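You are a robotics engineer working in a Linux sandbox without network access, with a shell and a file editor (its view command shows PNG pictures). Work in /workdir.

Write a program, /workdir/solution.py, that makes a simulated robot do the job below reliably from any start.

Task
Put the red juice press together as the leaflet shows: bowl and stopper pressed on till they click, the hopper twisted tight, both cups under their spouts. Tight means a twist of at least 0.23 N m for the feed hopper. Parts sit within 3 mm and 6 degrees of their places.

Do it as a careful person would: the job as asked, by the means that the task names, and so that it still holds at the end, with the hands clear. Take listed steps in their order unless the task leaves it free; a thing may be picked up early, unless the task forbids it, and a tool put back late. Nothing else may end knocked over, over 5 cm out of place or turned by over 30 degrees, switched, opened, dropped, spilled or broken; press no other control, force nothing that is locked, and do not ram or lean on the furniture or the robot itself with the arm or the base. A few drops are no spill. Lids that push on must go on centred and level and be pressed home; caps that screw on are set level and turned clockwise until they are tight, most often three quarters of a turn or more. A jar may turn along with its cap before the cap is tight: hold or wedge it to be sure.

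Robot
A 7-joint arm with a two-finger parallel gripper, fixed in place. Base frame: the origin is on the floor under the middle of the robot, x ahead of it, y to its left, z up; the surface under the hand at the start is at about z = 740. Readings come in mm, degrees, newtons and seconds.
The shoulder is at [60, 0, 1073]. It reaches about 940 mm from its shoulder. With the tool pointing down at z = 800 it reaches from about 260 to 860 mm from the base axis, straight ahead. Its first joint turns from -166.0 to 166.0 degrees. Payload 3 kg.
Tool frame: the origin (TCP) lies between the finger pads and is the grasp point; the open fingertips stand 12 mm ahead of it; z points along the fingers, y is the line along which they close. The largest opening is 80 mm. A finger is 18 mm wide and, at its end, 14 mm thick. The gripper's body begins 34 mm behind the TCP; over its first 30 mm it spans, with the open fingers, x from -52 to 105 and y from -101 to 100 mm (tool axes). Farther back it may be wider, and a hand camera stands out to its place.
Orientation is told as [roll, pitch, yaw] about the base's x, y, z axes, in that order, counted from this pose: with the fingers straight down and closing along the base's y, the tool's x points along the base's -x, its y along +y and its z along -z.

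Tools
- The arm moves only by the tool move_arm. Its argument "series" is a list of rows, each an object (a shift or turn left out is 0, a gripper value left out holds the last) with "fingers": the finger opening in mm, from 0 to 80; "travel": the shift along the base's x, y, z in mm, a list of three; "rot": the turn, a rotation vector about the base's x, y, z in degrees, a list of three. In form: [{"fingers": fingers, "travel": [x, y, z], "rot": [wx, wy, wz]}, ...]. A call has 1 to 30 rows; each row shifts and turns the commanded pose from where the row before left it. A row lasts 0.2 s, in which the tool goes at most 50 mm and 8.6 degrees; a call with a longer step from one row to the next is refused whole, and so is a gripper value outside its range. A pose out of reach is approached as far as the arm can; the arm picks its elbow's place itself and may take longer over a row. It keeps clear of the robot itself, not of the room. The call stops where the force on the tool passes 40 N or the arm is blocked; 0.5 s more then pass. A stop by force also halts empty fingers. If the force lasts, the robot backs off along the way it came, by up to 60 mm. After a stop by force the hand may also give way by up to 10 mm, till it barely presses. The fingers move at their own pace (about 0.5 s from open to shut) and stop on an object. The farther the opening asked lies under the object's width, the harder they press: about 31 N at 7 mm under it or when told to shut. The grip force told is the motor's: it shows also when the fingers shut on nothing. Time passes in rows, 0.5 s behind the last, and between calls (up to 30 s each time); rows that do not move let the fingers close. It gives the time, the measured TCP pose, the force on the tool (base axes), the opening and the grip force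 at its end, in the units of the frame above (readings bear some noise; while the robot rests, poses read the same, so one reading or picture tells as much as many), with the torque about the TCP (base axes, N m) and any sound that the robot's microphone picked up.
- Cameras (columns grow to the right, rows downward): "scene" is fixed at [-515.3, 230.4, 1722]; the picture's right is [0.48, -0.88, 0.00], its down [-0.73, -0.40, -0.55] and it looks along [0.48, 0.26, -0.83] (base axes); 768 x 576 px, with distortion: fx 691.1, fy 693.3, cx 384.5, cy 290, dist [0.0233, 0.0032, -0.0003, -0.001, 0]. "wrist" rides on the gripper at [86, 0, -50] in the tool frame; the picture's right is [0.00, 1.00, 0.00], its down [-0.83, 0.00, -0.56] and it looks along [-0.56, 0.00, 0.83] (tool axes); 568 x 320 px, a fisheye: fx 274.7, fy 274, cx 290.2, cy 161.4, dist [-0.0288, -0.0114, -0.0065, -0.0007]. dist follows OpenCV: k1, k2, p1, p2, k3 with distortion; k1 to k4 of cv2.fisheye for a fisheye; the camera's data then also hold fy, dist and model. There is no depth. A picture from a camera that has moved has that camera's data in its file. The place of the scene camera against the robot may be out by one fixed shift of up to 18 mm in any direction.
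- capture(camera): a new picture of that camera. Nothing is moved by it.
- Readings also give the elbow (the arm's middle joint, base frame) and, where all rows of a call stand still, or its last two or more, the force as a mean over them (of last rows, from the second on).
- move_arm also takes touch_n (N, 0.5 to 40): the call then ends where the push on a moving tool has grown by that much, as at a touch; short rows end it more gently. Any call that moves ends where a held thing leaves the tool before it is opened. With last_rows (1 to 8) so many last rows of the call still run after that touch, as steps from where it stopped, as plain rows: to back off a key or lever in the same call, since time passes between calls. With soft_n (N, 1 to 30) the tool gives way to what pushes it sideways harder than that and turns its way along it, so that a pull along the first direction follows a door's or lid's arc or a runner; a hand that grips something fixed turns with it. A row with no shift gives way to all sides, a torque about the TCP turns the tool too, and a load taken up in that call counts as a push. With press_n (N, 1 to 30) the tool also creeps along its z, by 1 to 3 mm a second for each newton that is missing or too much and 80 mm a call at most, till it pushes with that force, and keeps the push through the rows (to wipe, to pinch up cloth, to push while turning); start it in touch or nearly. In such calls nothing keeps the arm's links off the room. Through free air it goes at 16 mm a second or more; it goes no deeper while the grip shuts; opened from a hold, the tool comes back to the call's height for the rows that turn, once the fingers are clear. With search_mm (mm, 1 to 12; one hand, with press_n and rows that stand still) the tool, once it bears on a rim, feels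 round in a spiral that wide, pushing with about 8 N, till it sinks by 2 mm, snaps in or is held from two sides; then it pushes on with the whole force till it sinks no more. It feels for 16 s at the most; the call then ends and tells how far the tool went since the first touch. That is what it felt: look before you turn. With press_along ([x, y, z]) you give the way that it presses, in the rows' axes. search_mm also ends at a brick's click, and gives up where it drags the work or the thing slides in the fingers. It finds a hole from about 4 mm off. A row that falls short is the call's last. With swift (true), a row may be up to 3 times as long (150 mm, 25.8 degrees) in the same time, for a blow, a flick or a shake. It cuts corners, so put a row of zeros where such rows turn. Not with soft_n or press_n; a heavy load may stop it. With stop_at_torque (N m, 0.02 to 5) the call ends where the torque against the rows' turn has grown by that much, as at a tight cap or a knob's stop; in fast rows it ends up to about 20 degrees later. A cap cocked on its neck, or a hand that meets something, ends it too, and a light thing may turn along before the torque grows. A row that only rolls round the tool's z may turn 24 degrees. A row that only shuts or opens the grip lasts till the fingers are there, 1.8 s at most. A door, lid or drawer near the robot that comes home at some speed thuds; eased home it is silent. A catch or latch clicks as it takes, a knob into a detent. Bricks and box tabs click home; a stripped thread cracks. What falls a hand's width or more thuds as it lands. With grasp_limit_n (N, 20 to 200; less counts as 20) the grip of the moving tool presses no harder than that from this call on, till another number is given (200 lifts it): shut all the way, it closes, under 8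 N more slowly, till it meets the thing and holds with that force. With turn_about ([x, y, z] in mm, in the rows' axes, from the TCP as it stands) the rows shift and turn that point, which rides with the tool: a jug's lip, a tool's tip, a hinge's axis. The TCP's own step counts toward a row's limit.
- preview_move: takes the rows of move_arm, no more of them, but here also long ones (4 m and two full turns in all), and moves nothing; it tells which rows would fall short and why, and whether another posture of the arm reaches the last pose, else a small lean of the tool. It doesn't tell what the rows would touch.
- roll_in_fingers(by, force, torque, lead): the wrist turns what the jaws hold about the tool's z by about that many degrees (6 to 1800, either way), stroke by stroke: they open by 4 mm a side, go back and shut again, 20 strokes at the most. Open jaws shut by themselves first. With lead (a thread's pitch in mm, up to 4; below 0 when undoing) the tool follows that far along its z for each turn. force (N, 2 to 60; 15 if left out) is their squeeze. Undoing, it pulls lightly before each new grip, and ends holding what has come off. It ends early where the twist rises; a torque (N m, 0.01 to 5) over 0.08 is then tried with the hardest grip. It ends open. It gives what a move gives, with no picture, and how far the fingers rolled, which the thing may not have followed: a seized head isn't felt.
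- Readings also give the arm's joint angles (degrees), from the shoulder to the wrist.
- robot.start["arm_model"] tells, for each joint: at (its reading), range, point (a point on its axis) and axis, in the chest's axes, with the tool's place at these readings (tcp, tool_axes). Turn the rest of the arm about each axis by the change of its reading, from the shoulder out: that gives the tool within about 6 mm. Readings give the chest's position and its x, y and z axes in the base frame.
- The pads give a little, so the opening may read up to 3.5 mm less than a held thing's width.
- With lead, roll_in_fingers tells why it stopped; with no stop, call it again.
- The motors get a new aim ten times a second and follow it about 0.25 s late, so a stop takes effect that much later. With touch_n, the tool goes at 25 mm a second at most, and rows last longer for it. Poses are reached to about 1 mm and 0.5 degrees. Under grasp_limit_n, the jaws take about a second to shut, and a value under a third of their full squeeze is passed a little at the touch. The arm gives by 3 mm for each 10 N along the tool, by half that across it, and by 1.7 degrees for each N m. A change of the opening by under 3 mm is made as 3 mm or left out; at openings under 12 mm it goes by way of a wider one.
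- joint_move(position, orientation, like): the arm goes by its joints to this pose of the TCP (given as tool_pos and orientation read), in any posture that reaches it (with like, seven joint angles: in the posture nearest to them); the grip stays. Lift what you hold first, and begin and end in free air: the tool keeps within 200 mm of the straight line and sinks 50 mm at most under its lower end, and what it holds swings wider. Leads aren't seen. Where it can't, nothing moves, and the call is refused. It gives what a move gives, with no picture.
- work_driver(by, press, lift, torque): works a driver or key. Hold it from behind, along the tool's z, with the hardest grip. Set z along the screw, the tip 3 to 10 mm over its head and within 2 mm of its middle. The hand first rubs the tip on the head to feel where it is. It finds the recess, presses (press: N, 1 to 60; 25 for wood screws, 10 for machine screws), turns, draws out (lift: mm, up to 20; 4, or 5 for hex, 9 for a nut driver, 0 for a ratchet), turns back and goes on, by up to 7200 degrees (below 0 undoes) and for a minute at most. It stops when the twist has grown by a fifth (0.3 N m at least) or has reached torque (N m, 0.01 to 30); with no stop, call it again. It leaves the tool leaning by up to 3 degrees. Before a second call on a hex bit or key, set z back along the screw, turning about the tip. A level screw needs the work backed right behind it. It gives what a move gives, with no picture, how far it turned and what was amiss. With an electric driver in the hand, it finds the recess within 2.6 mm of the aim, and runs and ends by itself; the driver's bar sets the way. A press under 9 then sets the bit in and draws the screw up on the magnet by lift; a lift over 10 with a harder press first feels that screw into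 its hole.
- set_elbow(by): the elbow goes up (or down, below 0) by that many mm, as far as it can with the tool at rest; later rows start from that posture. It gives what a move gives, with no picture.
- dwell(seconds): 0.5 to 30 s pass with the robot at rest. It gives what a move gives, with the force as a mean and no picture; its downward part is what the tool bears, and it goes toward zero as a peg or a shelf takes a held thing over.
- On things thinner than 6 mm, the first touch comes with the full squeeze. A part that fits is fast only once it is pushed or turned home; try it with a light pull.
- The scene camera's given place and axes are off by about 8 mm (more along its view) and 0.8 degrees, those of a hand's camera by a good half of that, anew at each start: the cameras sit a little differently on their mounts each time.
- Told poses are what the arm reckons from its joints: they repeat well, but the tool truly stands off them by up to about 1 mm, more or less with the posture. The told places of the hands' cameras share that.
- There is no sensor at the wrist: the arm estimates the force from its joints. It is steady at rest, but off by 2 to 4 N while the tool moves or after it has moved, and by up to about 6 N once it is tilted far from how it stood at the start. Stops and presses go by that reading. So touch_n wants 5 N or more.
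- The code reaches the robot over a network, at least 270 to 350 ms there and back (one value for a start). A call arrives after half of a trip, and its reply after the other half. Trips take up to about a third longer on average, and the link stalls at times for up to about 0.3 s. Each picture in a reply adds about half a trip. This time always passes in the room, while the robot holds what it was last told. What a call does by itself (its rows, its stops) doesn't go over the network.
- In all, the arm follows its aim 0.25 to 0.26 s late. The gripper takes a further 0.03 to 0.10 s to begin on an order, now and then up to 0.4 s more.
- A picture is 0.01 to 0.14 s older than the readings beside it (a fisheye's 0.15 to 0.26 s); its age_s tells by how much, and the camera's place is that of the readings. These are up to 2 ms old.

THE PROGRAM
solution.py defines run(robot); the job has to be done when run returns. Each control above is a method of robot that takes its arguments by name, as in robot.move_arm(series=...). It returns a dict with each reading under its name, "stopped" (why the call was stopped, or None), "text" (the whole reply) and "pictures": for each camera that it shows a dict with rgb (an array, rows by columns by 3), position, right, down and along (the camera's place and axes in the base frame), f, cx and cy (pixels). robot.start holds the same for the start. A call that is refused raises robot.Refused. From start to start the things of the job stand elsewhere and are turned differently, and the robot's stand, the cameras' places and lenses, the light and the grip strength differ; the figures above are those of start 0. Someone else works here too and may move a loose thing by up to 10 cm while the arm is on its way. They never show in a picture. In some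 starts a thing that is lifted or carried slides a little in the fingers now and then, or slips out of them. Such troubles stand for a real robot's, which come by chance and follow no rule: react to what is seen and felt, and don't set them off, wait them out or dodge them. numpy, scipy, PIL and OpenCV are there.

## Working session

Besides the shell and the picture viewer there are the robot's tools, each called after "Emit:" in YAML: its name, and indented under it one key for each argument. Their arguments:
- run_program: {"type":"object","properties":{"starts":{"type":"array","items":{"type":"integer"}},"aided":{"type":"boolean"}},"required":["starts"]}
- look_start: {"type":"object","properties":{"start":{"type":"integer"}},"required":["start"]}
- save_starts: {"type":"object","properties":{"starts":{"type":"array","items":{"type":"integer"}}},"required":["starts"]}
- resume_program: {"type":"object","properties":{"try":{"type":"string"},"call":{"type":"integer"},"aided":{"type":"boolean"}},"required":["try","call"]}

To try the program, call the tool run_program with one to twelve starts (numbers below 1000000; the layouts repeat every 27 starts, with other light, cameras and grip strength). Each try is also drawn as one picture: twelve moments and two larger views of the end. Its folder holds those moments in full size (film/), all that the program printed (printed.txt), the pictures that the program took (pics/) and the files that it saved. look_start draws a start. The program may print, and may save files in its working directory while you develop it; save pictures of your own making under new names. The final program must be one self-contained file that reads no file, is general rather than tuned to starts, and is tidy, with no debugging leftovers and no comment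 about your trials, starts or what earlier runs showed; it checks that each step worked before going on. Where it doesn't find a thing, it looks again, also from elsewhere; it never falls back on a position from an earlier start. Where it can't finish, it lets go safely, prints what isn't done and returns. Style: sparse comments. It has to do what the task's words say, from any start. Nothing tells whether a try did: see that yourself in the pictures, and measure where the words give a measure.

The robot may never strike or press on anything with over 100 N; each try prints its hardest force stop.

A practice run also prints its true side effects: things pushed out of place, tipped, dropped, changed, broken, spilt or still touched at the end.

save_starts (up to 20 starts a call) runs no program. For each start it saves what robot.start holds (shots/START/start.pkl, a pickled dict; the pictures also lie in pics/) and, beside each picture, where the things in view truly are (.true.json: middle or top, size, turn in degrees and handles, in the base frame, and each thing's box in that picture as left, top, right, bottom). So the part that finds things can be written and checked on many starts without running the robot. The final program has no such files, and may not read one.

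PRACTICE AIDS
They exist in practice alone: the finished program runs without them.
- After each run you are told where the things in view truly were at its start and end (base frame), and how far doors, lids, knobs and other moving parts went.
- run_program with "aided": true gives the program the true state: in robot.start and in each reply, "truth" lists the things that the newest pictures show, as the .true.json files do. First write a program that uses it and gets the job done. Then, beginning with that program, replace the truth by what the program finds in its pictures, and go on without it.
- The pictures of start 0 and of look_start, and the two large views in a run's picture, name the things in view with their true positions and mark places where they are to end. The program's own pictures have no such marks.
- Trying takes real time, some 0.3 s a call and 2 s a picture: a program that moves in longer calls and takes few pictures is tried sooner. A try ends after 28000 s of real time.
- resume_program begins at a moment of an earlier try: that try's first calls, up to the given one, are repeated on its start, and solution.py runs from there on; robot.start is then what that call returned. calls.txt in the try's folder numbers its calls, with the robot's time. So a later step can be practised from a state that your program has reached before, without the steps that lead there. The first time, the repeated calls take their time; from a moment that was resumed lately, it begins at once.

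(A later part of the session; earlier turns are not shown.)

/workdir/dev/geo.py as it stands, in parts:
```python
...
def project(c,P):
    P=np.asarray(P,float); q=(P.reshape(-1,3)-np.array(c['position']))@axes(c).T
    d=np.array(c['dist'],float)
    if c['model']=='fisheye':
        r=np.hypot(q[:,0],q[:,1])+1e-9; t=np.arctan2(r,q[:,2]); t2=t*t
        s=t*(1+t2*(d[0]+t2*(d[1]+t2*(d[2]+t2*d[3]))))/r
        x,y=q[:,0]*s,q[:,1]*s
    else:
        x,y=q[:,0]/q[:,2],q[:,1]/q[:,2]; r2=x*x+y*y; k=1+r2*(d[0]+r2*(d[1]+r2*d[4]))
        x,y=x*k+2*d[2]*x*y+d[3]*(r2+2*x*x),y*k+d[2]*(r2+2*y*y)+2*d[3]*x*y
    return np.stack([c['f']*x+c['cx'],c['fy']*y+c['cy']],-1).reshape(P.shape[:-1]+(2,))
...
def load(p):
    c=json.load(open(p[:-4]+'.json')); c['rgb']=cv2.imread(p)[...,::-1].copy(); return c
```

View /workdir/dev/a.png

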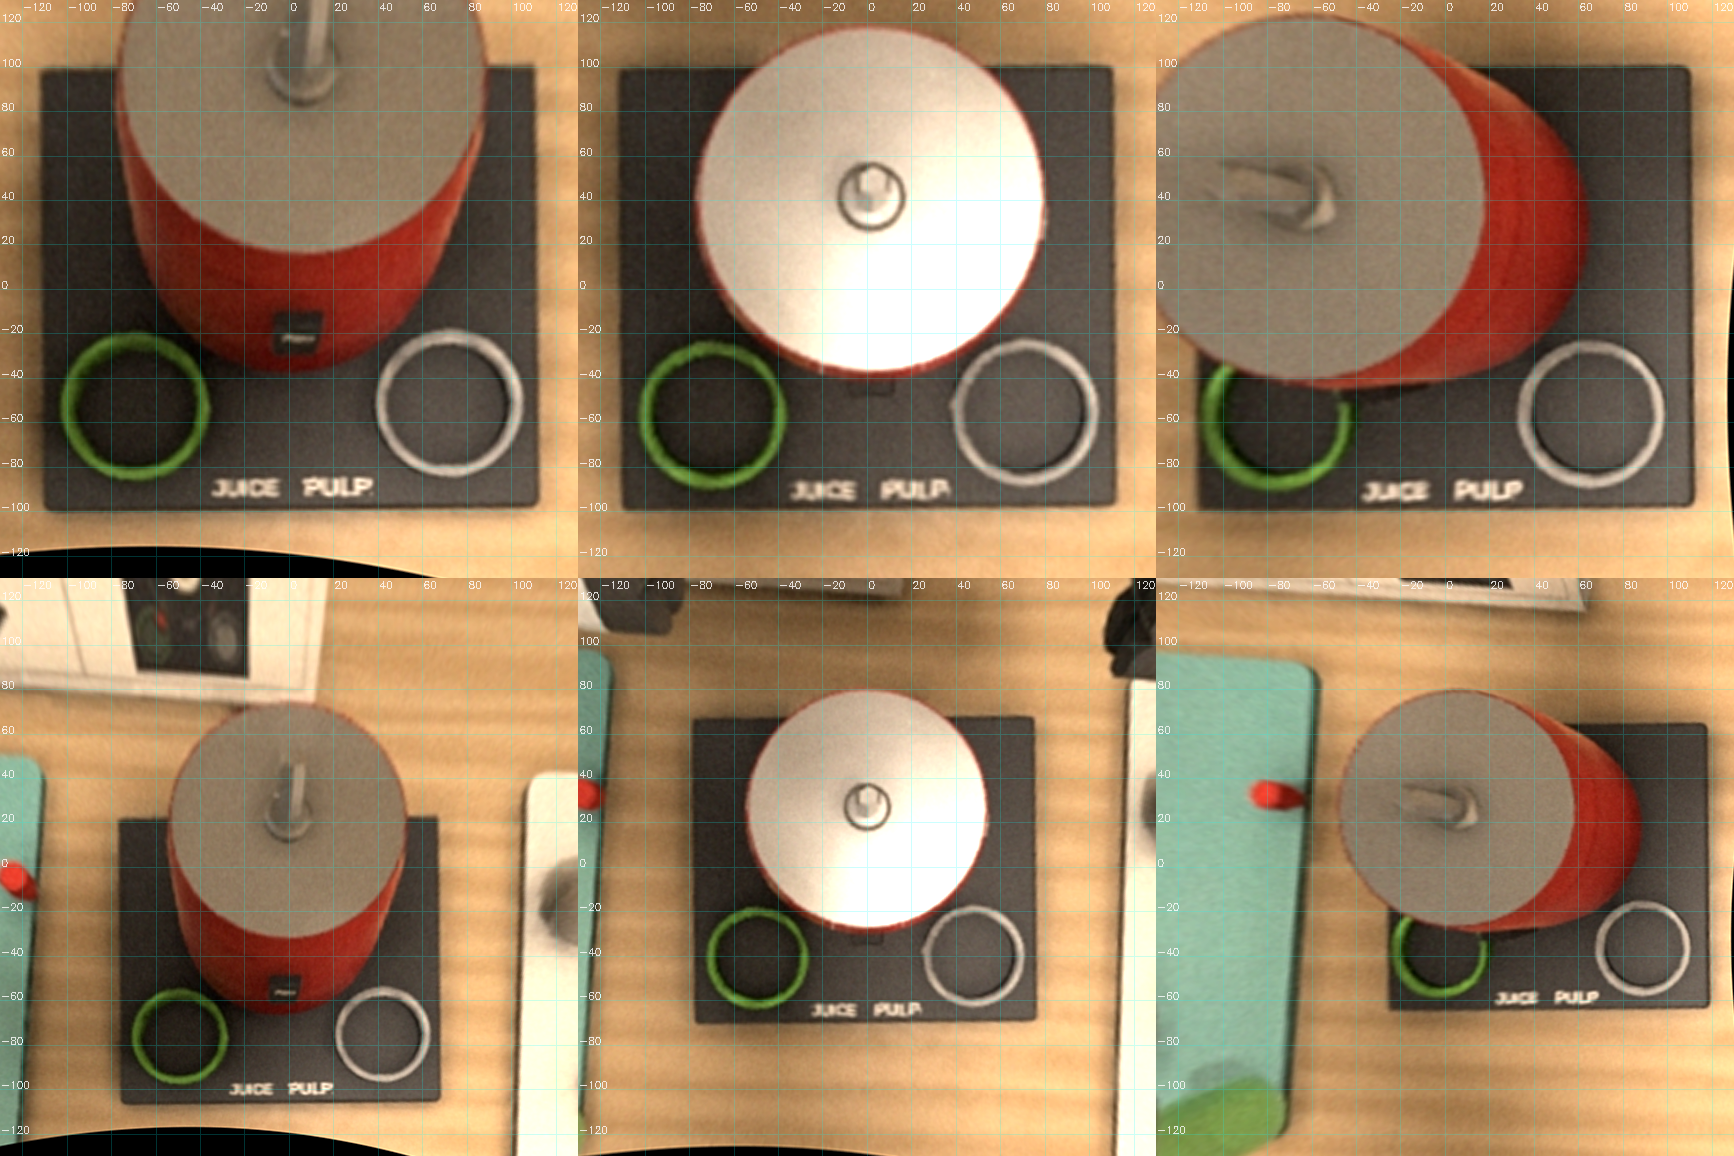

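View /workdir/dev/b.png

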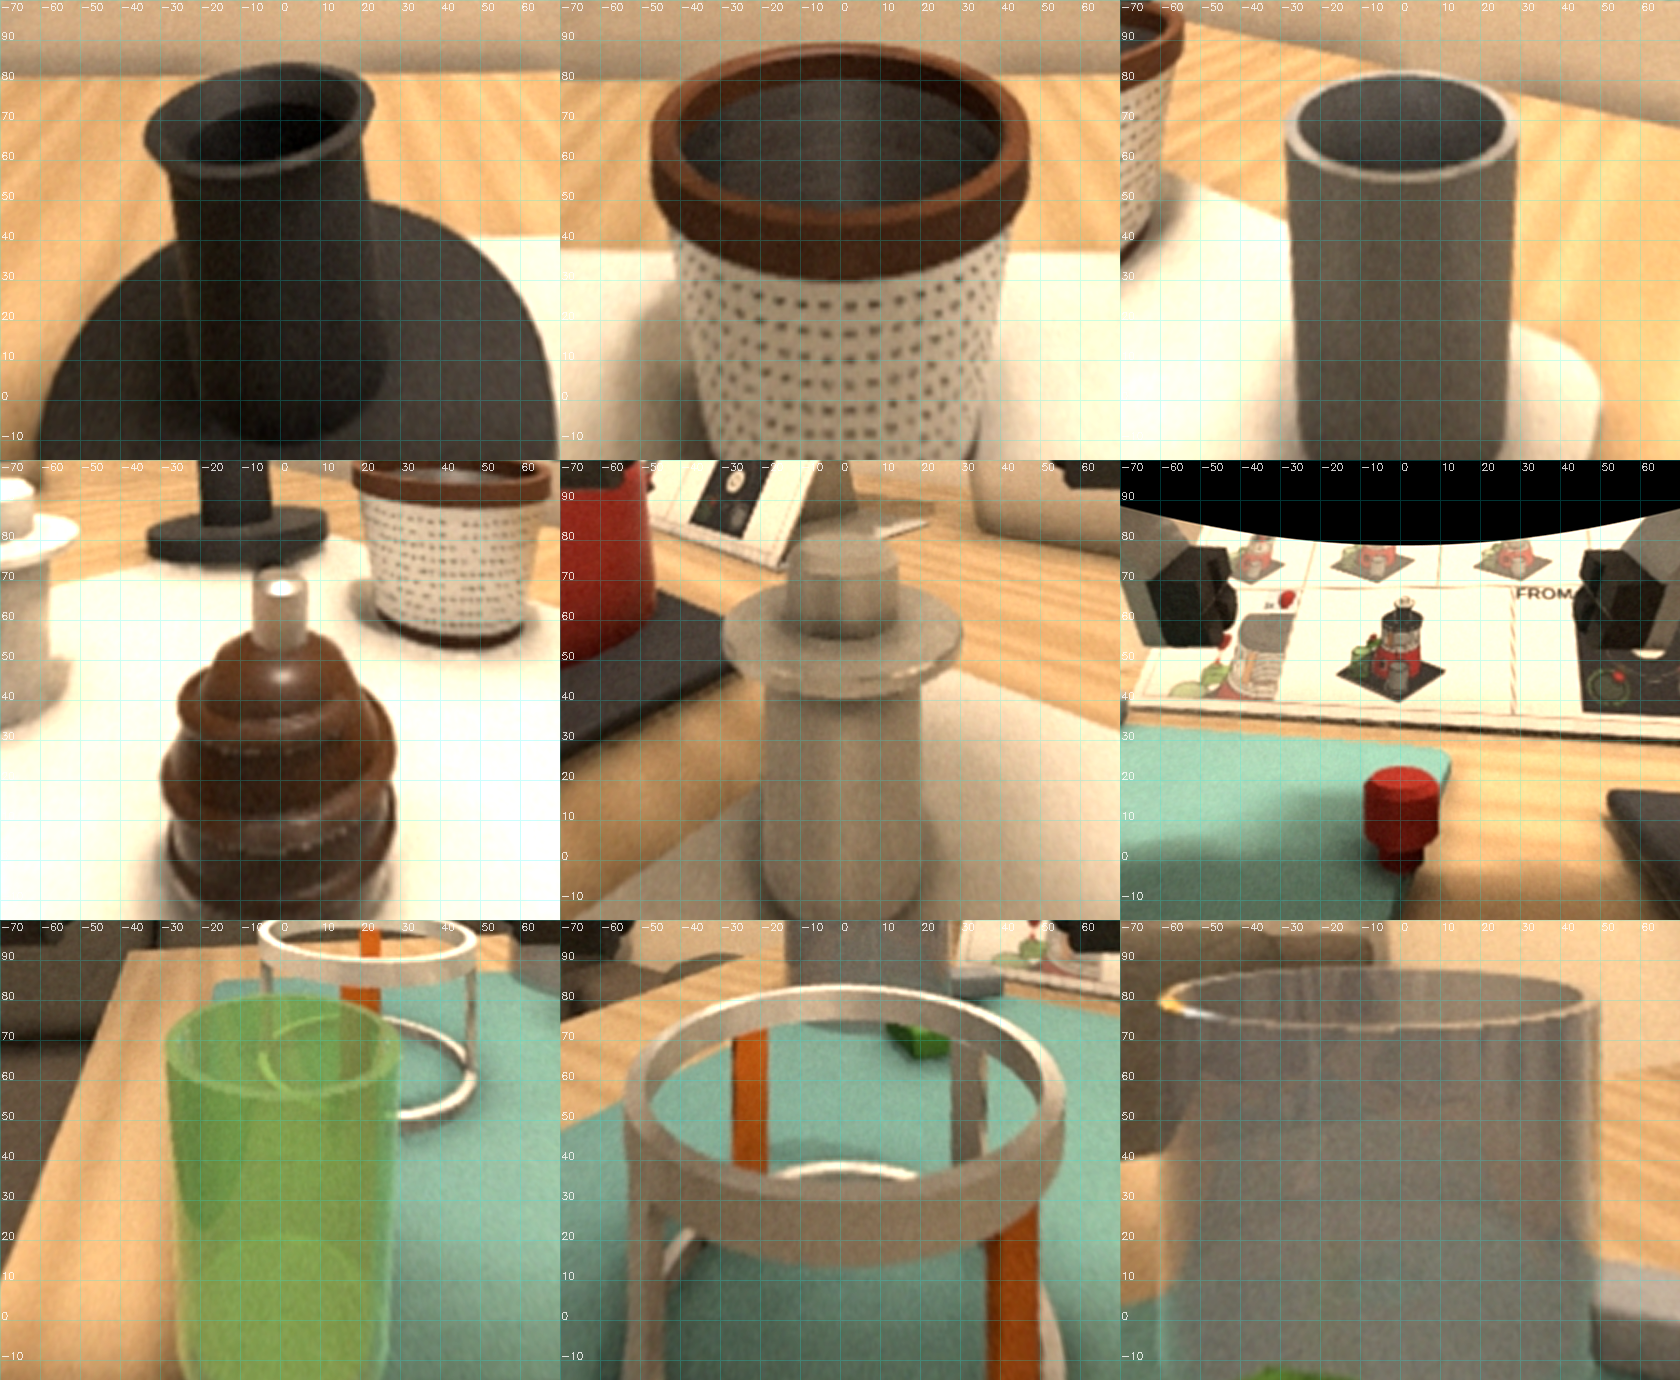

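```bash
cd /workdir && cat > dev/vis.py <<'E'
import numpy as np, cv2
from scipy.spatial.transform import Rotation as Rot
def unit(v): return v/(np.linalg.norm(v,axis=-1,keepdims=True)+1e-12)
def turn(w): return Rot.from_rotvec(np.asarray(w,float),degrees=True).as_matrix()
def rz(a): return turn([0,0,a])
class View:
    def __init__(s,pic,mount=None):
        s.pic=pic; s.rgb=pic['rgb']; s.h,s.w=s.rgb.shape[:2]
        u,_,v=np.linalg.svd(np.array([pic['right'],pic['down'],pic['along']],float)); s.A0=u@v
        s.o0=np.array(pic['position'],float); s.mount=np.zeros(6) if mount is None else mount
        s.fish=pic['model']=='fisheye'
        lum=np.log(cv2.GaussianBlur(s.rgb.astype(np.float32),(0,0),0.7)+25)
        s.gx=cv2.Scharr(lum,-1,1,0)/32; s.gy=cv2.Scharr(lum,-1,0,1)/32
        s.free=np.zeros((s.h,s.w),np.uint8); s.free[2:-2,2:-2]=1
        if s.fish:
            y,x=np.mgrid[:s.h,:s.w]; s.free[np.hypot(x-s.w/2,y-s.h/2)>272]=0
            s.free[243:,80:190]=0; s.free[243:,380:490]=0
    @property
    def o(s): return s.o0+s.mount[:3]@s.A0
    @property
    def A(s): return turn(s.mount[3:]).T@s.A0
    def pixel(s,q):
        c=s.pic; d=c['dist']
        if s.fish:
            r=np.hypot(q[...,0],q[...,1])+1e-9; t=np.minimum(np.arctan2(r,q[...,2]),1.4); t2=t*t
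            k=t*(1+t2*(d[0]+t2*(d[1]+t2*(d[2]+t2*d[3]))))/r; x,y=q[...,0]*k,q[...,1]*k
        else:
            z=np.maximum(q[...,2],1); x,y=q[...,0]/z,q[...,1]/z; r2=np.minimum(x*x+y*y,2); k=1+r2*(d[0]+r2*(d[1]+r2*d[4]))
            x,y=x*k+2*d[2]*x*y+d[3]*(r2+2*x*x),y*k+d[2]*(r2+2*y*y)+2*d[3]*x*y
        return np.stack([c['f']*x+c['cx'],c['fy']*y+c['cy']],-1)
    def project(s,P): return s.pixel((P-s.o)@s.A.T)
    def at(s,im,uv):
        uv=uv.astype(np.float32).reshape(-1,uv.shape[-2],2)
        return cv2.remap(im,uv[...,0],uv[...,1],cv2.INTER_LINEAR)
class Shape:
    def __init__(s,lathes,boxes=(),clear=False,step=3.0):
        s.lathes=[(np.array(l[0],float),np.array([*l[1],0.])) if isinstance(l,tuple) else (np.array(l,float),np.zeros(3)) for l in lathes]
        s.boxes=[(np.array(c,float),np.array(h,float),rz(a)) for c,h,a in boxes]
        s.clear=clear; s.step=step; s.masks=[]; P=[];T=[];I=[]; s.cones=[]
        for k,(pr,c) in enumerate(s.lathes):
            m=np.zeros((600,300),np.uint8); full=np.where(pr[:,:1]==0,pr-[5,0],pr)
            cv2.fillPoly(m,[np.round((full*4+[0,40])*8).astype(np.int32)],1,shift=3); s.masks.append(cv2.erode(m,np.ones((5,5),np.uint8)))
            for i,(r,z) in enumerate(pr):
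                a,b=unit(pr[i]-pr[i-1]),unit(pr[(i+1)%len(pr)]-pr[i])
                if r>0 and a@b<0.88:
                    t=np.linspace(0,2*np.pi,int(max(16,2*np.pi*r/step)),endpoint=False)
                    P.append(c+np.c_[r*np.cos(t),r*np.sin(t),z+0*t]); T.append(np.c_[-np.sin(t),np.cos(t),0*t]); I.append(np.full(len(t),k*100+i))
                q=pr[(i+1)%len(pr)]
                if q[1]>z+1 and min(r,q[0])>0: s.cones.append((r,z,*q,c,k*100+50+i))
        for k,(c,h,R) in enumerate(s.boxes):
            for a in range(3):
                t=np.arange(-h[a]+1.5,h[a]-1,step)
                for i in (-1,1):
                    for j in (-1,1):
                        p=np.zeros((len(t),3)); p[:,a]=t; p[:,a-1]=i*h[a-1]; p[:,a-2]=j*h[a-2]
                        P.append(c+p@R.T); T.append(np.tile(R[:,a],(len(t),1))); I.append(np.full(len(t),1000+k*100+a*4+i+1+(j+1)//2))
        s.P,s.T,s.I=np.vstack(P),np.vstack(T),np.concatenate(I)
    def solid(s,X):
        out=np.zeros(X.shape[:-1],bool)
        for k,((pr,c),m) in enumerate(zip(s.lathes,s.masks)):
            if s.clear and k==0: continue
            r=np.minimum(np.hypot(X[...,0]-c[0],X[...,1]-c[1])*4+.5,299).astype(int); z=np.clip(X[...,2]*4+40.5,0,599).astype(int)
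            out|=m[z,r]>0
        for c,h,R in s.boxes: out|=(np.abs((X-c)@R)<h-0.5).all(-1)
        return out
    def edges(s,eye):
        P,T,I=[s.P],[s.T],[s.I]
        for r0,z0,r1,z1,c,i in s.cones:
            e=eye-c; k=(r0+(r1-r0)*(e[2]-z0)/(z1-z0))/(np.hypot(e[0],e[1])+1e-9)
            if abs(k)<1:
                n=int(np.hypot(r1-r0,z1-z0)/s.step)+1; t=((np.arange(n)+.5)/n)[:,None]
                for a in np.arctan2(e[1],e[0])+np.arccos(k)*np.array([-1,1]):
                    a0,a1=np.array([r0*np.cos(a),r0*np.sin(a),z0]),np.array([r1*np.cos(a),r1*np.sin(a),z1])
                    P.append(c+a0+t*(a1-a0)); T.append(np.tile(unit(a1-a0),(n,1))); I.append(np.full(n,i))
        P,T,I=np.vstack(P),np.vstack(T),np.concatenate(I)
        ok=~s.solid(P[:,None]+unit(eye-P)[:,None]*np.r_[0.8:12:1,12:130:2.][:,None]).any(1)
        return P[ok],T[ok],I[ok]
def profiles(v,shape,p,R,reach):
    L,T,I=shape.edges((v.o-p)@R); X=p+L@R.T; A,o=v.A,v.o
    q=(X-o)@A.T; uv=v.pixel(q)
    D=np.stack([v.pixel(q+0.1*e)-uv for e in np.eye(3)],-1)*10
    t=np.einsum('nij,nj->ni',D,T@R.T@A.T); n=unit(t[:,::-1]*[1,-1])
    ok=v.at(v.free,uv)[0]>0
    L,I,X,q,uv,D,n=[a[ok] for a in (L,I,X,q,uv,D,n)]
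    if len(L)<3: return None
    g=np.einsum('ni,nij->nj',n,D); G=g@A
    J=np.c_[G,np.radians(np.cross(X-p,G)),-g,np.radians(np.cross(g,q))]
    d=np.arange(-reach,reach+.01,0.5); S=uv[:,None]+n[:,None]*d[:,None]
    gx,gy=v.at(v.gx,S),v.at(v.gy,S); nx,ny=n[:,0,None,None],n[:,1,None,None]
    e=np.sqrt(((gx*nx+gy*ny)**2).mean(-1)); c=np.sqrt(((gx*ny-gy*nx)**2).mean(-1))
    return dict(J=J,e=e,c=c,uv=uv,n=n,I=I,L=L,G=G@R)
def peaks(e,c,reach):
    a,b,z=e[:,:-2],e[:,1:-1],e[:,2:]
    w=np.where((b>=a)&(b>z),np.maximum(b-c[:,1:-1],0),0); w=w*w/(w*w+0.02**2)
    pos=(np.arange(1,e.shape[1]-1)+np.clip(0.5*(a-z)/(a-2*b+z-1e-9),-.5,.5))*0.5-reach
    return pos,w
def match(pos,w,off,sig):
    k=w*np.exp(-0.5*((pos-off[:,None])/sig)**2); j=k.argmax(1); i=np.arange(len(j))
    return pos[i,j],k[i,j]
def draw(v,shape,p,R,im=None,k=3):
    f=profiles(v,shape,p,R,3)
    im=cv2.resize(np.clip(v.rgb[...,::-1]*1.4,0,255).astype(np.uint8),None,fx=k,fy=k,interpolation=cv2.INTER_CUBIC) if im is None else im
    if f:
        pos,w=peaks(f['e'],f['c'],3); _,m=match(pos,w,np.zeros(len(pos)),1.)
        for u,q in zip(f['uv'],m): cv2.circle(im,tuple(np.round(((u+.5)*k-.5)*8).astype(int)),8,(0,255,0) if q>0.3 else (255,0,255),-1,cv2.LINE_AA,3)
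    return im
E
cat > dev/dims.py <<'E'
import sys,glob; sys.path.insert(0,'/workdir/dev')
from vis import *
from geo import load
cal=np.load('dev/cal0.npy')
def V(run,*ns): return [View(load(f'runs/{run:03d}_start0/pics/{n:03d}_wrist.png'),cal) for n in ns]
def ring(r0,r1,z0,z1): return [(r1,z0),(r1,z1),(r0,z1),(r0,z0)]
def pol(r,a,z): return (r*np.cos(np.radians(a)),r*np.sin(np.radians(a)),z)
M={
'motor':([[(0,8),(64,8),(62,45),(54,96),(0,96)],[(0,96),(10,96),(10,100),(5.5,100),(5.5,129),(0,129)],(ring(28,33,8,13),(-70,-83)),(ring(28,33,8,13),(70,-83))],[((0,-27,4),(112,100,4),0)],(64,515,740),0,V(6,20,24,29,35)+V(5,61,64,66,71)),
'pulp':([[(0,0),(26,0),(28,72),(25.5,72),(23.5,3),(0,3)]],[],(472,318,748),0,V(5,27,29,31,17,22,36,41)),
'juice':([[(0,0),(26,0),(28,72),(25.5,72),(23.5,3),(0,3)]],[],(-143,318,748),0,V(6,56,61,66)),
'cage':([ring(46,51,58,68),ring(46,51,0,5)],[(pol(48.5,a,31.5),(1.5,5,26.5),a) for a in (0,90,180,270)],(-259,378,748),67,V(6,71,75,80,85,66)),
'strainer':([[(12,0),(32,0),(32,4),(42,64),(45,64),(45,74),(39,74),(39,64),(29,4),(12,4)]],[],(460,453,748),0,V(5,17,19,22,31,36,41,12)),
'auger':([[(0,0),(22,0),(27,15),(27,30),(20,45),(12,56),(6.5,56),(6.5,72),(0,72)]],[],(308,397,748),0,V(5,36,39,41,46)+V(6,4,9)),
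'pusher':([[(0,0),(19,0),(19,58),(29,58),(29,62),(13,62),(13,80),(0,80)]],[],(273,516,748),0,V(6,4,9,14,20)+V(5,41,36)),
'stopper':([[(0,0),(5.5,0),(5.5,8),(9.3,8),(9.3,22),(0,22)]],[],(-109,535,748),0,V(6,41,46,51)+V(5,76)),
'hopper':([[(60,0),(60,14),(24,14),(24,66),(28,73),(25,74),(20,66),(20,10),(56,10),(56,0)]],[],(459,622,747),0,V(5,4,7,9,12,22,17)),
'bowl':([[(10,0),(54,0),(55,82),(52,82),(51,4),(10,4)],(ring(6,9,18,26),pol(78,-130,0)[:2])],[(pol(72,-130,10),(18,10,8),-130),(pol(70,-50,10),(16,11,7),-50)],(-351,579,748),87,V(6,90,94,99,104,109,114)),
}
def search(views,shape,p,R,sd,reach,rng=np.random.default_rng(0)):
    F=[f for f in (profiles(v,shape,p,R,reach) for v in views) if f]
    J,e,c=[np.vstack([f[k] for f in F]) for k in 'Jec']; J=J[:,:6]; pos,w=peaks(e,c,reach)
    d=np.arange(-reach,reach+.01,.5); x=np.zeros(6); sd=np.array(sd,float); spread=sd.copy()
    for sig in (2.5,2,1.5,1,.8):
        tab=(w[:,None,:]*np.exp(-.5*((pos[:,None,:]-d[:,None])/sig)**2)).max(2)
        C=x+rng.normal(size=(1500,6))*spread; k=np.clip(np.rint((C@J.T+reach)*2),0,len(d)-1).astype(int)
        sc=tab[np.arange(len(J)),k].mean(1); top=C[np.argsort(-sc)[:20]]; x=top[0]; spread=top.std(0)*1.2
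    for it in range(10):
        t,k=match(pos,w,J@x,1.0); x=np.linalg.solve(J.T@(J*k[:,None])+np.diag(1/(sd+1e-4)**2),J.T@(k*t))
    return p+x[:3],turn(x[3:])@R,k.mean()
if __name__=='__main__':
  for name in sys.argv[1:]:
    la,bo,p,yaw,views=M[name]; sh=Shape(la,bo,clear=name in('juice','bowl'),step=1.0 if name=='stopper' else 2.5); p=np.array(p,float); R=rz(yaw)
    sd=[2,2,0,0,0,1 if bo else 0]
    if name=='hopper': sd=[3,3,2,3,3,0]; R=turn([-6,-5,0])
    if name=='bowl': sd=[4,4,0,0,0,3]
    for reach in (12,6,4): p,R,s=search(views,sh,p,R,sd,reach); sd=np.array(sd)*.6
    print(name,p.round(2),Rot.from_matrix(R).as_euler('xyz',degrees=True).round(1),round(s,2))
    F=[f for f in (profiles(v,sh,p,R,5) for v in views) if f]
    e,c,L,G=[np.vstack([f[k] for f in F]) for k in 'ecLG']; I=np.concatenate([f['I'] for f in F]); pos,w=peaks(e,c,5)
    for i in np.unique(I):
        m=I==i
        if m.sum()<12: continue
        if i<1000:
            cen=sh.lathes[i//100][1]; rad=unit((L[m]-cen)*[1,1,0]); J=np.c_[(G[m]*rad).sum(1),G[m][:,2]]
            if i%100>=50: J[:,1]=0
            if cen.any(): J=np.c_[J,G[m][:,:2]]
            ref=sh.lathes[i//100][0][i%50]
        else: J=G[m]; ref=L[m].mean(0).round(1)
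        x=np.zeros(J.shape[1])
        for sig in (2.5,2,1.5,1,1,1,.7,.7):
            t,k=match(pos[m],w[m],J@x,sig); x=np.linalg.solve(J.T@(J*k[:,None])+np.eye(len(x))*.3,J.T@(k*t))
        print('   ',i,ref,'n',m.sum(),'d',x.round(1),'q',k.mean().round(2))
    t=[]
    for v in views[:6]:
        im=draw(v,sh,p,R); u=(v.project(p+[0,0,10 if name=='stopper' else 35])*3).astype(int); hw=100 if name=='stopper' else 380 if name in('motor','bowl','cage') else 280
        t.append(cv2.resize(cv2.getRectSubPix(im,(2*hw,2*hw),(float(u[0]),float(u[1])))[::-1,::-1],(600,600)))
    while len(t)%3: t.append(t[0]*0)
    cv2.imwrite(f'dev/d_{name}.png',np.vstack([np.hstack(t[i:i+3]) for i in range(0,len(t),3)]))
E
time python3 dev/dims.py motor pulp juice cage strainer auger pusher stopper hopper bowl
```

```text
motor [ 65.14 515.47 740.  ] [0.  0.  0.4] 0.55
    1 [64.  8.] n 476 d [2.2 3.8] q 0.81
    3 [54. 96.] n 1059 d [1.5 1.3] q 0.69
    51 [64.  8.] n 210 d [3.2 0. ] q 0.87
    52 [62. 45.] n 336 d [0.8 0. ] q 0.41
    101 [10. 96.] n 116 d [1.  1.2] q 0.6
    102 [ 10. 100.] n 165 d [1.  0.1] q 0.56
    103 [  5.5 100. ] n 78 d [-0.9 -0.5] q 0.28
    104 [  5.5 129. ] n 128 d [-1.8 -1. ] q 0.39
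    151 [10. 96.] n 32 d [0.6 0. ] q 0.33
    153 [  5.5 100. ] n 192 d [-0.1  0. ] q 0.48
    200 [33.  8.] n 205 d [-1.7  5.6  2.1  1. ] q 0.62
    201 [33. 13.] n 533 d [-1.3  6.5  2.2  1. ] q 0.88
    202 [28. 13.] n 461 d [-1.1  2.6  1.3  1.3] q 0.62
    203 [28.  8.] n 333 d [-0.5  2.3  1.2  0.7] q 0.55
    250 [33.  8.] n 33 d [-1.2  0.   2.   1.2] q 0.88
    300 [33.  8.] n 207 d [-1.6  2.9 -1.3  1.5] q 0.57
    301 [33. 13.] n 507 d [-1.2  6.7 -2.3  1. ] q 0.9
    302 [28. 13.] n 427 d [-0.3  1.3 -1.2  0.8] q 0.49
    303 [28.  8.] n 284 d [-0.   1.2 -0.9  0.6] q 0.51
    350 [33.  8.] n 33 d [-1.3  0.  -2.1  1. ] q 0.92
    1000 [   0.7 -127.     0. ] n 159 d [0.  0.8 2.3] q 0.95
    1002 [  -0.7 -127.     8. ] n 433 d [-0.   0.3 -0.3] q 0.91
    1003 [-4.7 73.   8. ] n 262 d [ 0.  -0.6  0.1] q 0.8
    1004 [-112.   -12.1    0. ] n 122 d [0.4 0.  3.1] q 0.82
    1005 [-112.   -28.4    8. ] n 526 d [ 0.4  0.  -0.1] q 0.86
    1006 [112. -28.   0.] n 79 d [-1.4  0.   0.1] q 0.97
    1007 [112.  -27.2   8. ] n 501 d [-1. -0.  1.] q 0.9
    1008 [-112.  -127.     4.4] n 14 d [1.4 1.2 0. ] q 0.67
pulp [472.22 317.98 748.  ] [-0. -0.  0.] 0.62
    1 [26.  0.] n 180 d [-0.4  0.7] q 0.7
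    2 [28. 72.] n 459 d [ 1.  -0.9] q 0.59
    3 [25.5 72. ] n 426 d [-0.2 -0.7] q 0.79
    4 [23.5  3. ] n 80 d [-0.7  0.3] q 0.69
    51 [26.  0.] n 318 d [0. 0.] q 0.64
juice [-141.97  318.07  748.  ] [0. 0. 0.] 0.4
    1 [26.  0.] n 195 d [0.1 1.6] q 0.33
    2 [28. 72.] n 210 d [ 0.8 -0.3] q 0.47
    3 [25.5 72. ] n 192 d [ 0.  -0.1] q 0.49
    4 [23.5  3. ] n 177 d [-0.1  0.5] q 0.22
    51 [26.  0.] n 116 d [0.3 0. ] q 0.48
cage [-258.73  378.79  748.  ] [ 0.  -0.  67.3] 0.55
    0 [51. 58.] n 212 d [-0.1 -0.8] q 0.57
    1 [51. 68.] n 640 d [ 0.1 -0.4] q 0.59
    2 [46. 68.] n 575 d [ 0.4 -0.7] q 0.56
    3 [46. 58.] n 367 d [ 0.6 -0.5] q 0.59
    50 [51. 58.] n 40 d [0. 0.] q 0.62
    100 [51.  0.] n 218 d [-0.  0.] q 0.48
    101 [51.  5.] n 520 d [0.3 1.5] q 0.63
    102 [46.  5.] n 451 d [0.3 1.3] q 0.63
    103 [46.  0.] n 292 d [ 1.3 -1. ] q 0.41
    150 [51.  0.] n 24 d [0.2 0. ] q 0.74
    1008 [47.  -5.  31.9] n 93 d [-0.2 -0.9 -0. ] q 0.45
    1009 [50.  -5.  31.4] n 91 d [ 0.3 -0.9 -0. ] q 0.47
    1010 [47.   5.  31.7] n 77 d [ 0.9  1.3 -0. ] q 0.63
    1011 [50.   5.  30.2] n 20 d [0.5 0.1 0. ] q 0.79
    1108 [ 5.  47.  32.8] n 93 d [1.1 1.8 0. ] q 0.7
    1109 [ 5.  50.  33.1] n 38 d [ 1.4 -2.   0. ] q 0.67
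    1110 [-5.  47.  34.5] n 85 d [-0.9  2.1  0. ] q 0.62
    1111 [-5.  50.  32.9] n 64 d [-0.1  1.3  0. ] q 0.75
    1208 [-47.    5.   31.4] n 50 d [-0.2  0.9  0. ] q 0.5
    1209 [-50.    5.   29.8] n 39 d [-1.1 -1.1  0. ] q 0.78
    1210 [-47.   -5.   30.1] n 83 d [ 0.  -0.3 -0. ] q 0.53
    1211 [-50.   -5.   30.8] n 86 d [-1.1  0.2  0. ] q 0.36
    1306 [ -1. -50.   5.] n 12 d [-0.   0.4 -0.7] q 0.48
    1308 [ -5.  -47.   29.8] n 78 d [-0.3 -0.4 -0. ] q 0.56
    1309 [ -5.  -50.   30.5] n 100 d [-0.4 -0.3 -0. ] q 0.56
    1310 [  5.  -47.   30.7] n 61 d [ 1.4 -1.5  0. ] q 0.61
    1311 [  5.  -50.   31.2] n 83 d [ 2.2  0.7 -0. ] q 0.61
strainer [459.92 452.73 748.  ] [ 0. -0.  0.] 0.52
    0 [12.  0.] n 43 d [1.  0.5] q 0.45
    1 [32.  0.] n 229 d [0.5 0.8] q 0.64
    4 [45. 64.] n 294 d [-0.2 -0.4] q 0.75
    5 [45. 74.] n 660 d [ 0.2 -0.6] q 0.54
    6 [39. 74.] n 587 d [ 0.3 -1.7] q 0.54
    8 [29.  4.] n 104 d [0.3 5.8] q 0.44
    9 [12.  4.] n 45 d [ 0.6 -2.2] q 0.44
    51 [32.  0.] n 20 d [1.2 0. ] q 0.37
    52 [32.  4.] n 239 d [1.1 0. ] q 0.47
    54 [45. 64.] n 50 d [0. 0.] q 0.6
auger [307.98 396.95 748.  ] [-0. -0.  0.] 0.46
    1 [22.  0.] n 80 d [-0.1 -1.5] q 0.59
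    5 [12. 56.] n 152 d [ 0.6 -0.6] q 0.16
    6 [ 6.5 56. ] n 53 d [ 0.3 -0.2] q 0.41
    7 [ 6.5 72. ] n 96 d [-0.5 -0.5] q 0.31
    51 [22.  0.] n 63 d [0.5 0. ] q 0.42
    52 [27. 15.] n 63 d [0.9 0. ] q 0.55
    53 [27. 30.] n 56 d [-0.  0.] q 0.65
    54 [20. 45.] n 48 d [-0.8  0. ] q 0.44
    56 [ 6.5 56. ] n 84 d [0.3 0. ] q 0.56
pusher [273.57 515.83 748.  ] [0. 0. 0.] 0.45
    1 [19.  0.] n 122 d [0.1 2.5] q 0.53
    3 [29. 58.] n 187 d [-0.1 -0.6] q 0.45
    4 [29. 62.] n 355 d [ 0.5 -1.4] q 0.49
    5 [13. 62.] n 88 d [ 0.8 -0.4] q 0.6
    6 [13. 80.] n 144 d [-0.2 -1.4] q 0.26
    51 [19.  0.] n 168 d [0.3 0. ] q 0.61
    53 [29. 58.] n 20 d [0.4 0. ] q 0.49
    55 [13. 62.] n 65 d [0.9 0. ] q 0.54
stopper [-109.07  535.5   748.  ] [ 0. -0. -0.] 0.53
    1 [5.5 0. ] n 54 d [ 0.2 -0.1] q 0.66
    3 [9.3 8. ] n 119 d [-0.  -1.1] q 0.61
    4 [ 9.3 22. ] n 232 d [-0.1 -0.5] q 0.31
    51 [5.5 0. ] n 16 d [0.1 0. ] q 0.58
    53 [9.3 8. ] n 120 d [-0.1  0. ] q 0.76
hopper [457.27 614.96 747.2 ] [-7.7  0.2  0.3] 0.59
    0 [60.  0.] n 355 d [-0.5 -0.9] q 0.52
    1 [60. 14.] n 727 d [ 0.3 -0.5] q 0.66
    2 [24. 14.] n 180 d [ 0.3 -0.1] q 0.51
    3 [24. 66.] n 104 d [ 0.5 -0.5] q 0.42
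    4 [28. 73.] n 360 d [0.5 0.6] q 0.62
    5 [25. 74.] n 310 d [-0.5  0.1] q 0.45
    6 [20. 66.] n 161 d [-0.2  0.1] q 0.47
    7 [20. 10.] n 17 d [-0.7 -0.3] q 0.78
    50 [60.  0.] n 72 d [-0.1  0. ] q 0.63
    52 [24. 14.] n 216 d [0.1 0. ] q 0.42
    53 [24. 66.] n 36 d [0. 0.] q 0.64
bowl [-354.75  582.54  748.  ] [ 0.  -0.  87.7] 0.32
    0 [10.  0.] n 150 d [1.1 2.4] q 0.11
    1 [54.  0.] n 736 d [1.5 0.3] q 0.27
    2 [55. 82.] n 828 d [ 0.4 -0.5] q 0.45
    3 [52. 82.] n 780 d [-0.1  0.3] q 0.35
    4 [51.  4.] n 728 d [1.6 0.1] q 0.24
    5 [10.  4.] n 150 d [1.5 1.6] q 0.18
    51 [54.  0.] n 323 d [0.5 0. ] q 0.36
    100 [ 9. 18.] n 72 d [-0.8 -0.5 -0.9  0.5] q 0.43
    101 [ 9. 26.] n 132 d [-0.7 -0.6  0.7  0.6] q 0.47
    102 [ 6. 26.] n 96 d [ 0.1 -1.4 -0.4 -1.1] q 0.65
    103 [ 6. 18.] n 42 d [-0.  -0.4 -0.1 -0.5] q 0.45
    150 [ 9. 18.] n 48 d [-0.7  0.   0.5  0.8] q 0.51
    1000 [-53.8 -48.5   2. ] n 56 d [-0.2  0.2  1.9] q 0.58
    1001 [-38.5 -61.4   2. ] n 28 d [ 0.3 -0.3 -1. ] q 0.72
    1002 [-53.6 -48.4  18. ] n 72 d [-0.2  0.2 -3.1] q 0.47
    1003 [-38.1 -61.   18. ] n 72 d [ 0.9 -0.7 -3. ] q 0.53
    1005 [-35.5 -40.7  18. ] n 42 d [-0.7 -0.9 -1.5] q 0.55
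    1006 [-58.9 -68.    2. ] n 30 d [-1.3 -1.5  0.6] q 0.69
    1007 [-58.6 -68.3  18. ] n 42 d [ 0.6  0.7 -0.6] q 0.21
    1008 [-42.4 -34.9  10. ] n 25 d [ 0.1 -1.   0. ] q 0.45
    1009 [-65.5 -62.5   9.8] n 36 d [-1.4 -1.2 -0. ] q 0.34
    1010 [-27.1 -47.8  10.4] n 20 d [-0.6 -2.5 -0. ] q 0.49
    1011 [-50.2 -75.4  10.5] n 30 d [-1.7 -1.7  0. ] q 0.5
    1100 [ 36.1 -60.1   3. ] n 72 d [-0.3 -0.3  1.4] q 0.35
    1102 [ 36.1 -60.1  17. ] n 72 d [ 0.3  0.2 -1. ] q 0.65
    1103 [ 52.9 -46.   17. ] n 72 d [-1.1 -0.9  0.3] q 0.47
    1104 [ 33.8 -42.1   3. ] n 34 d [-0.6  0.7 -0.2] q 0.22
    1105 [ 34.1 -41.8  17. ] n 48 d [ 1.1 -1.4 -1.7] q 0.36
    1106 [ 53.  -67.8   3. ] n 13 d [ 0.4 -0.5  0.4] q 0.01
    1107 [ 54.7 -66.4  17. ] n 48 d [ 0.4 -0.5 -0. ] q 0.01
    1108 [ 26.3 -48.4   9.5] n 30 d [ 2.3 -0.3 -0. ] q 0.39
    1109 [ 46.9 -73.    9.5] n 30 d [-0.8 -1.9  0. ] q 0.15
    1110 [ 43.1 -34.3   9.7] n 21 d [-0.7 -1.7  0. ] q 0.16
real	0m14.070s
user	0m19.409s
sys	0m2.436s
```

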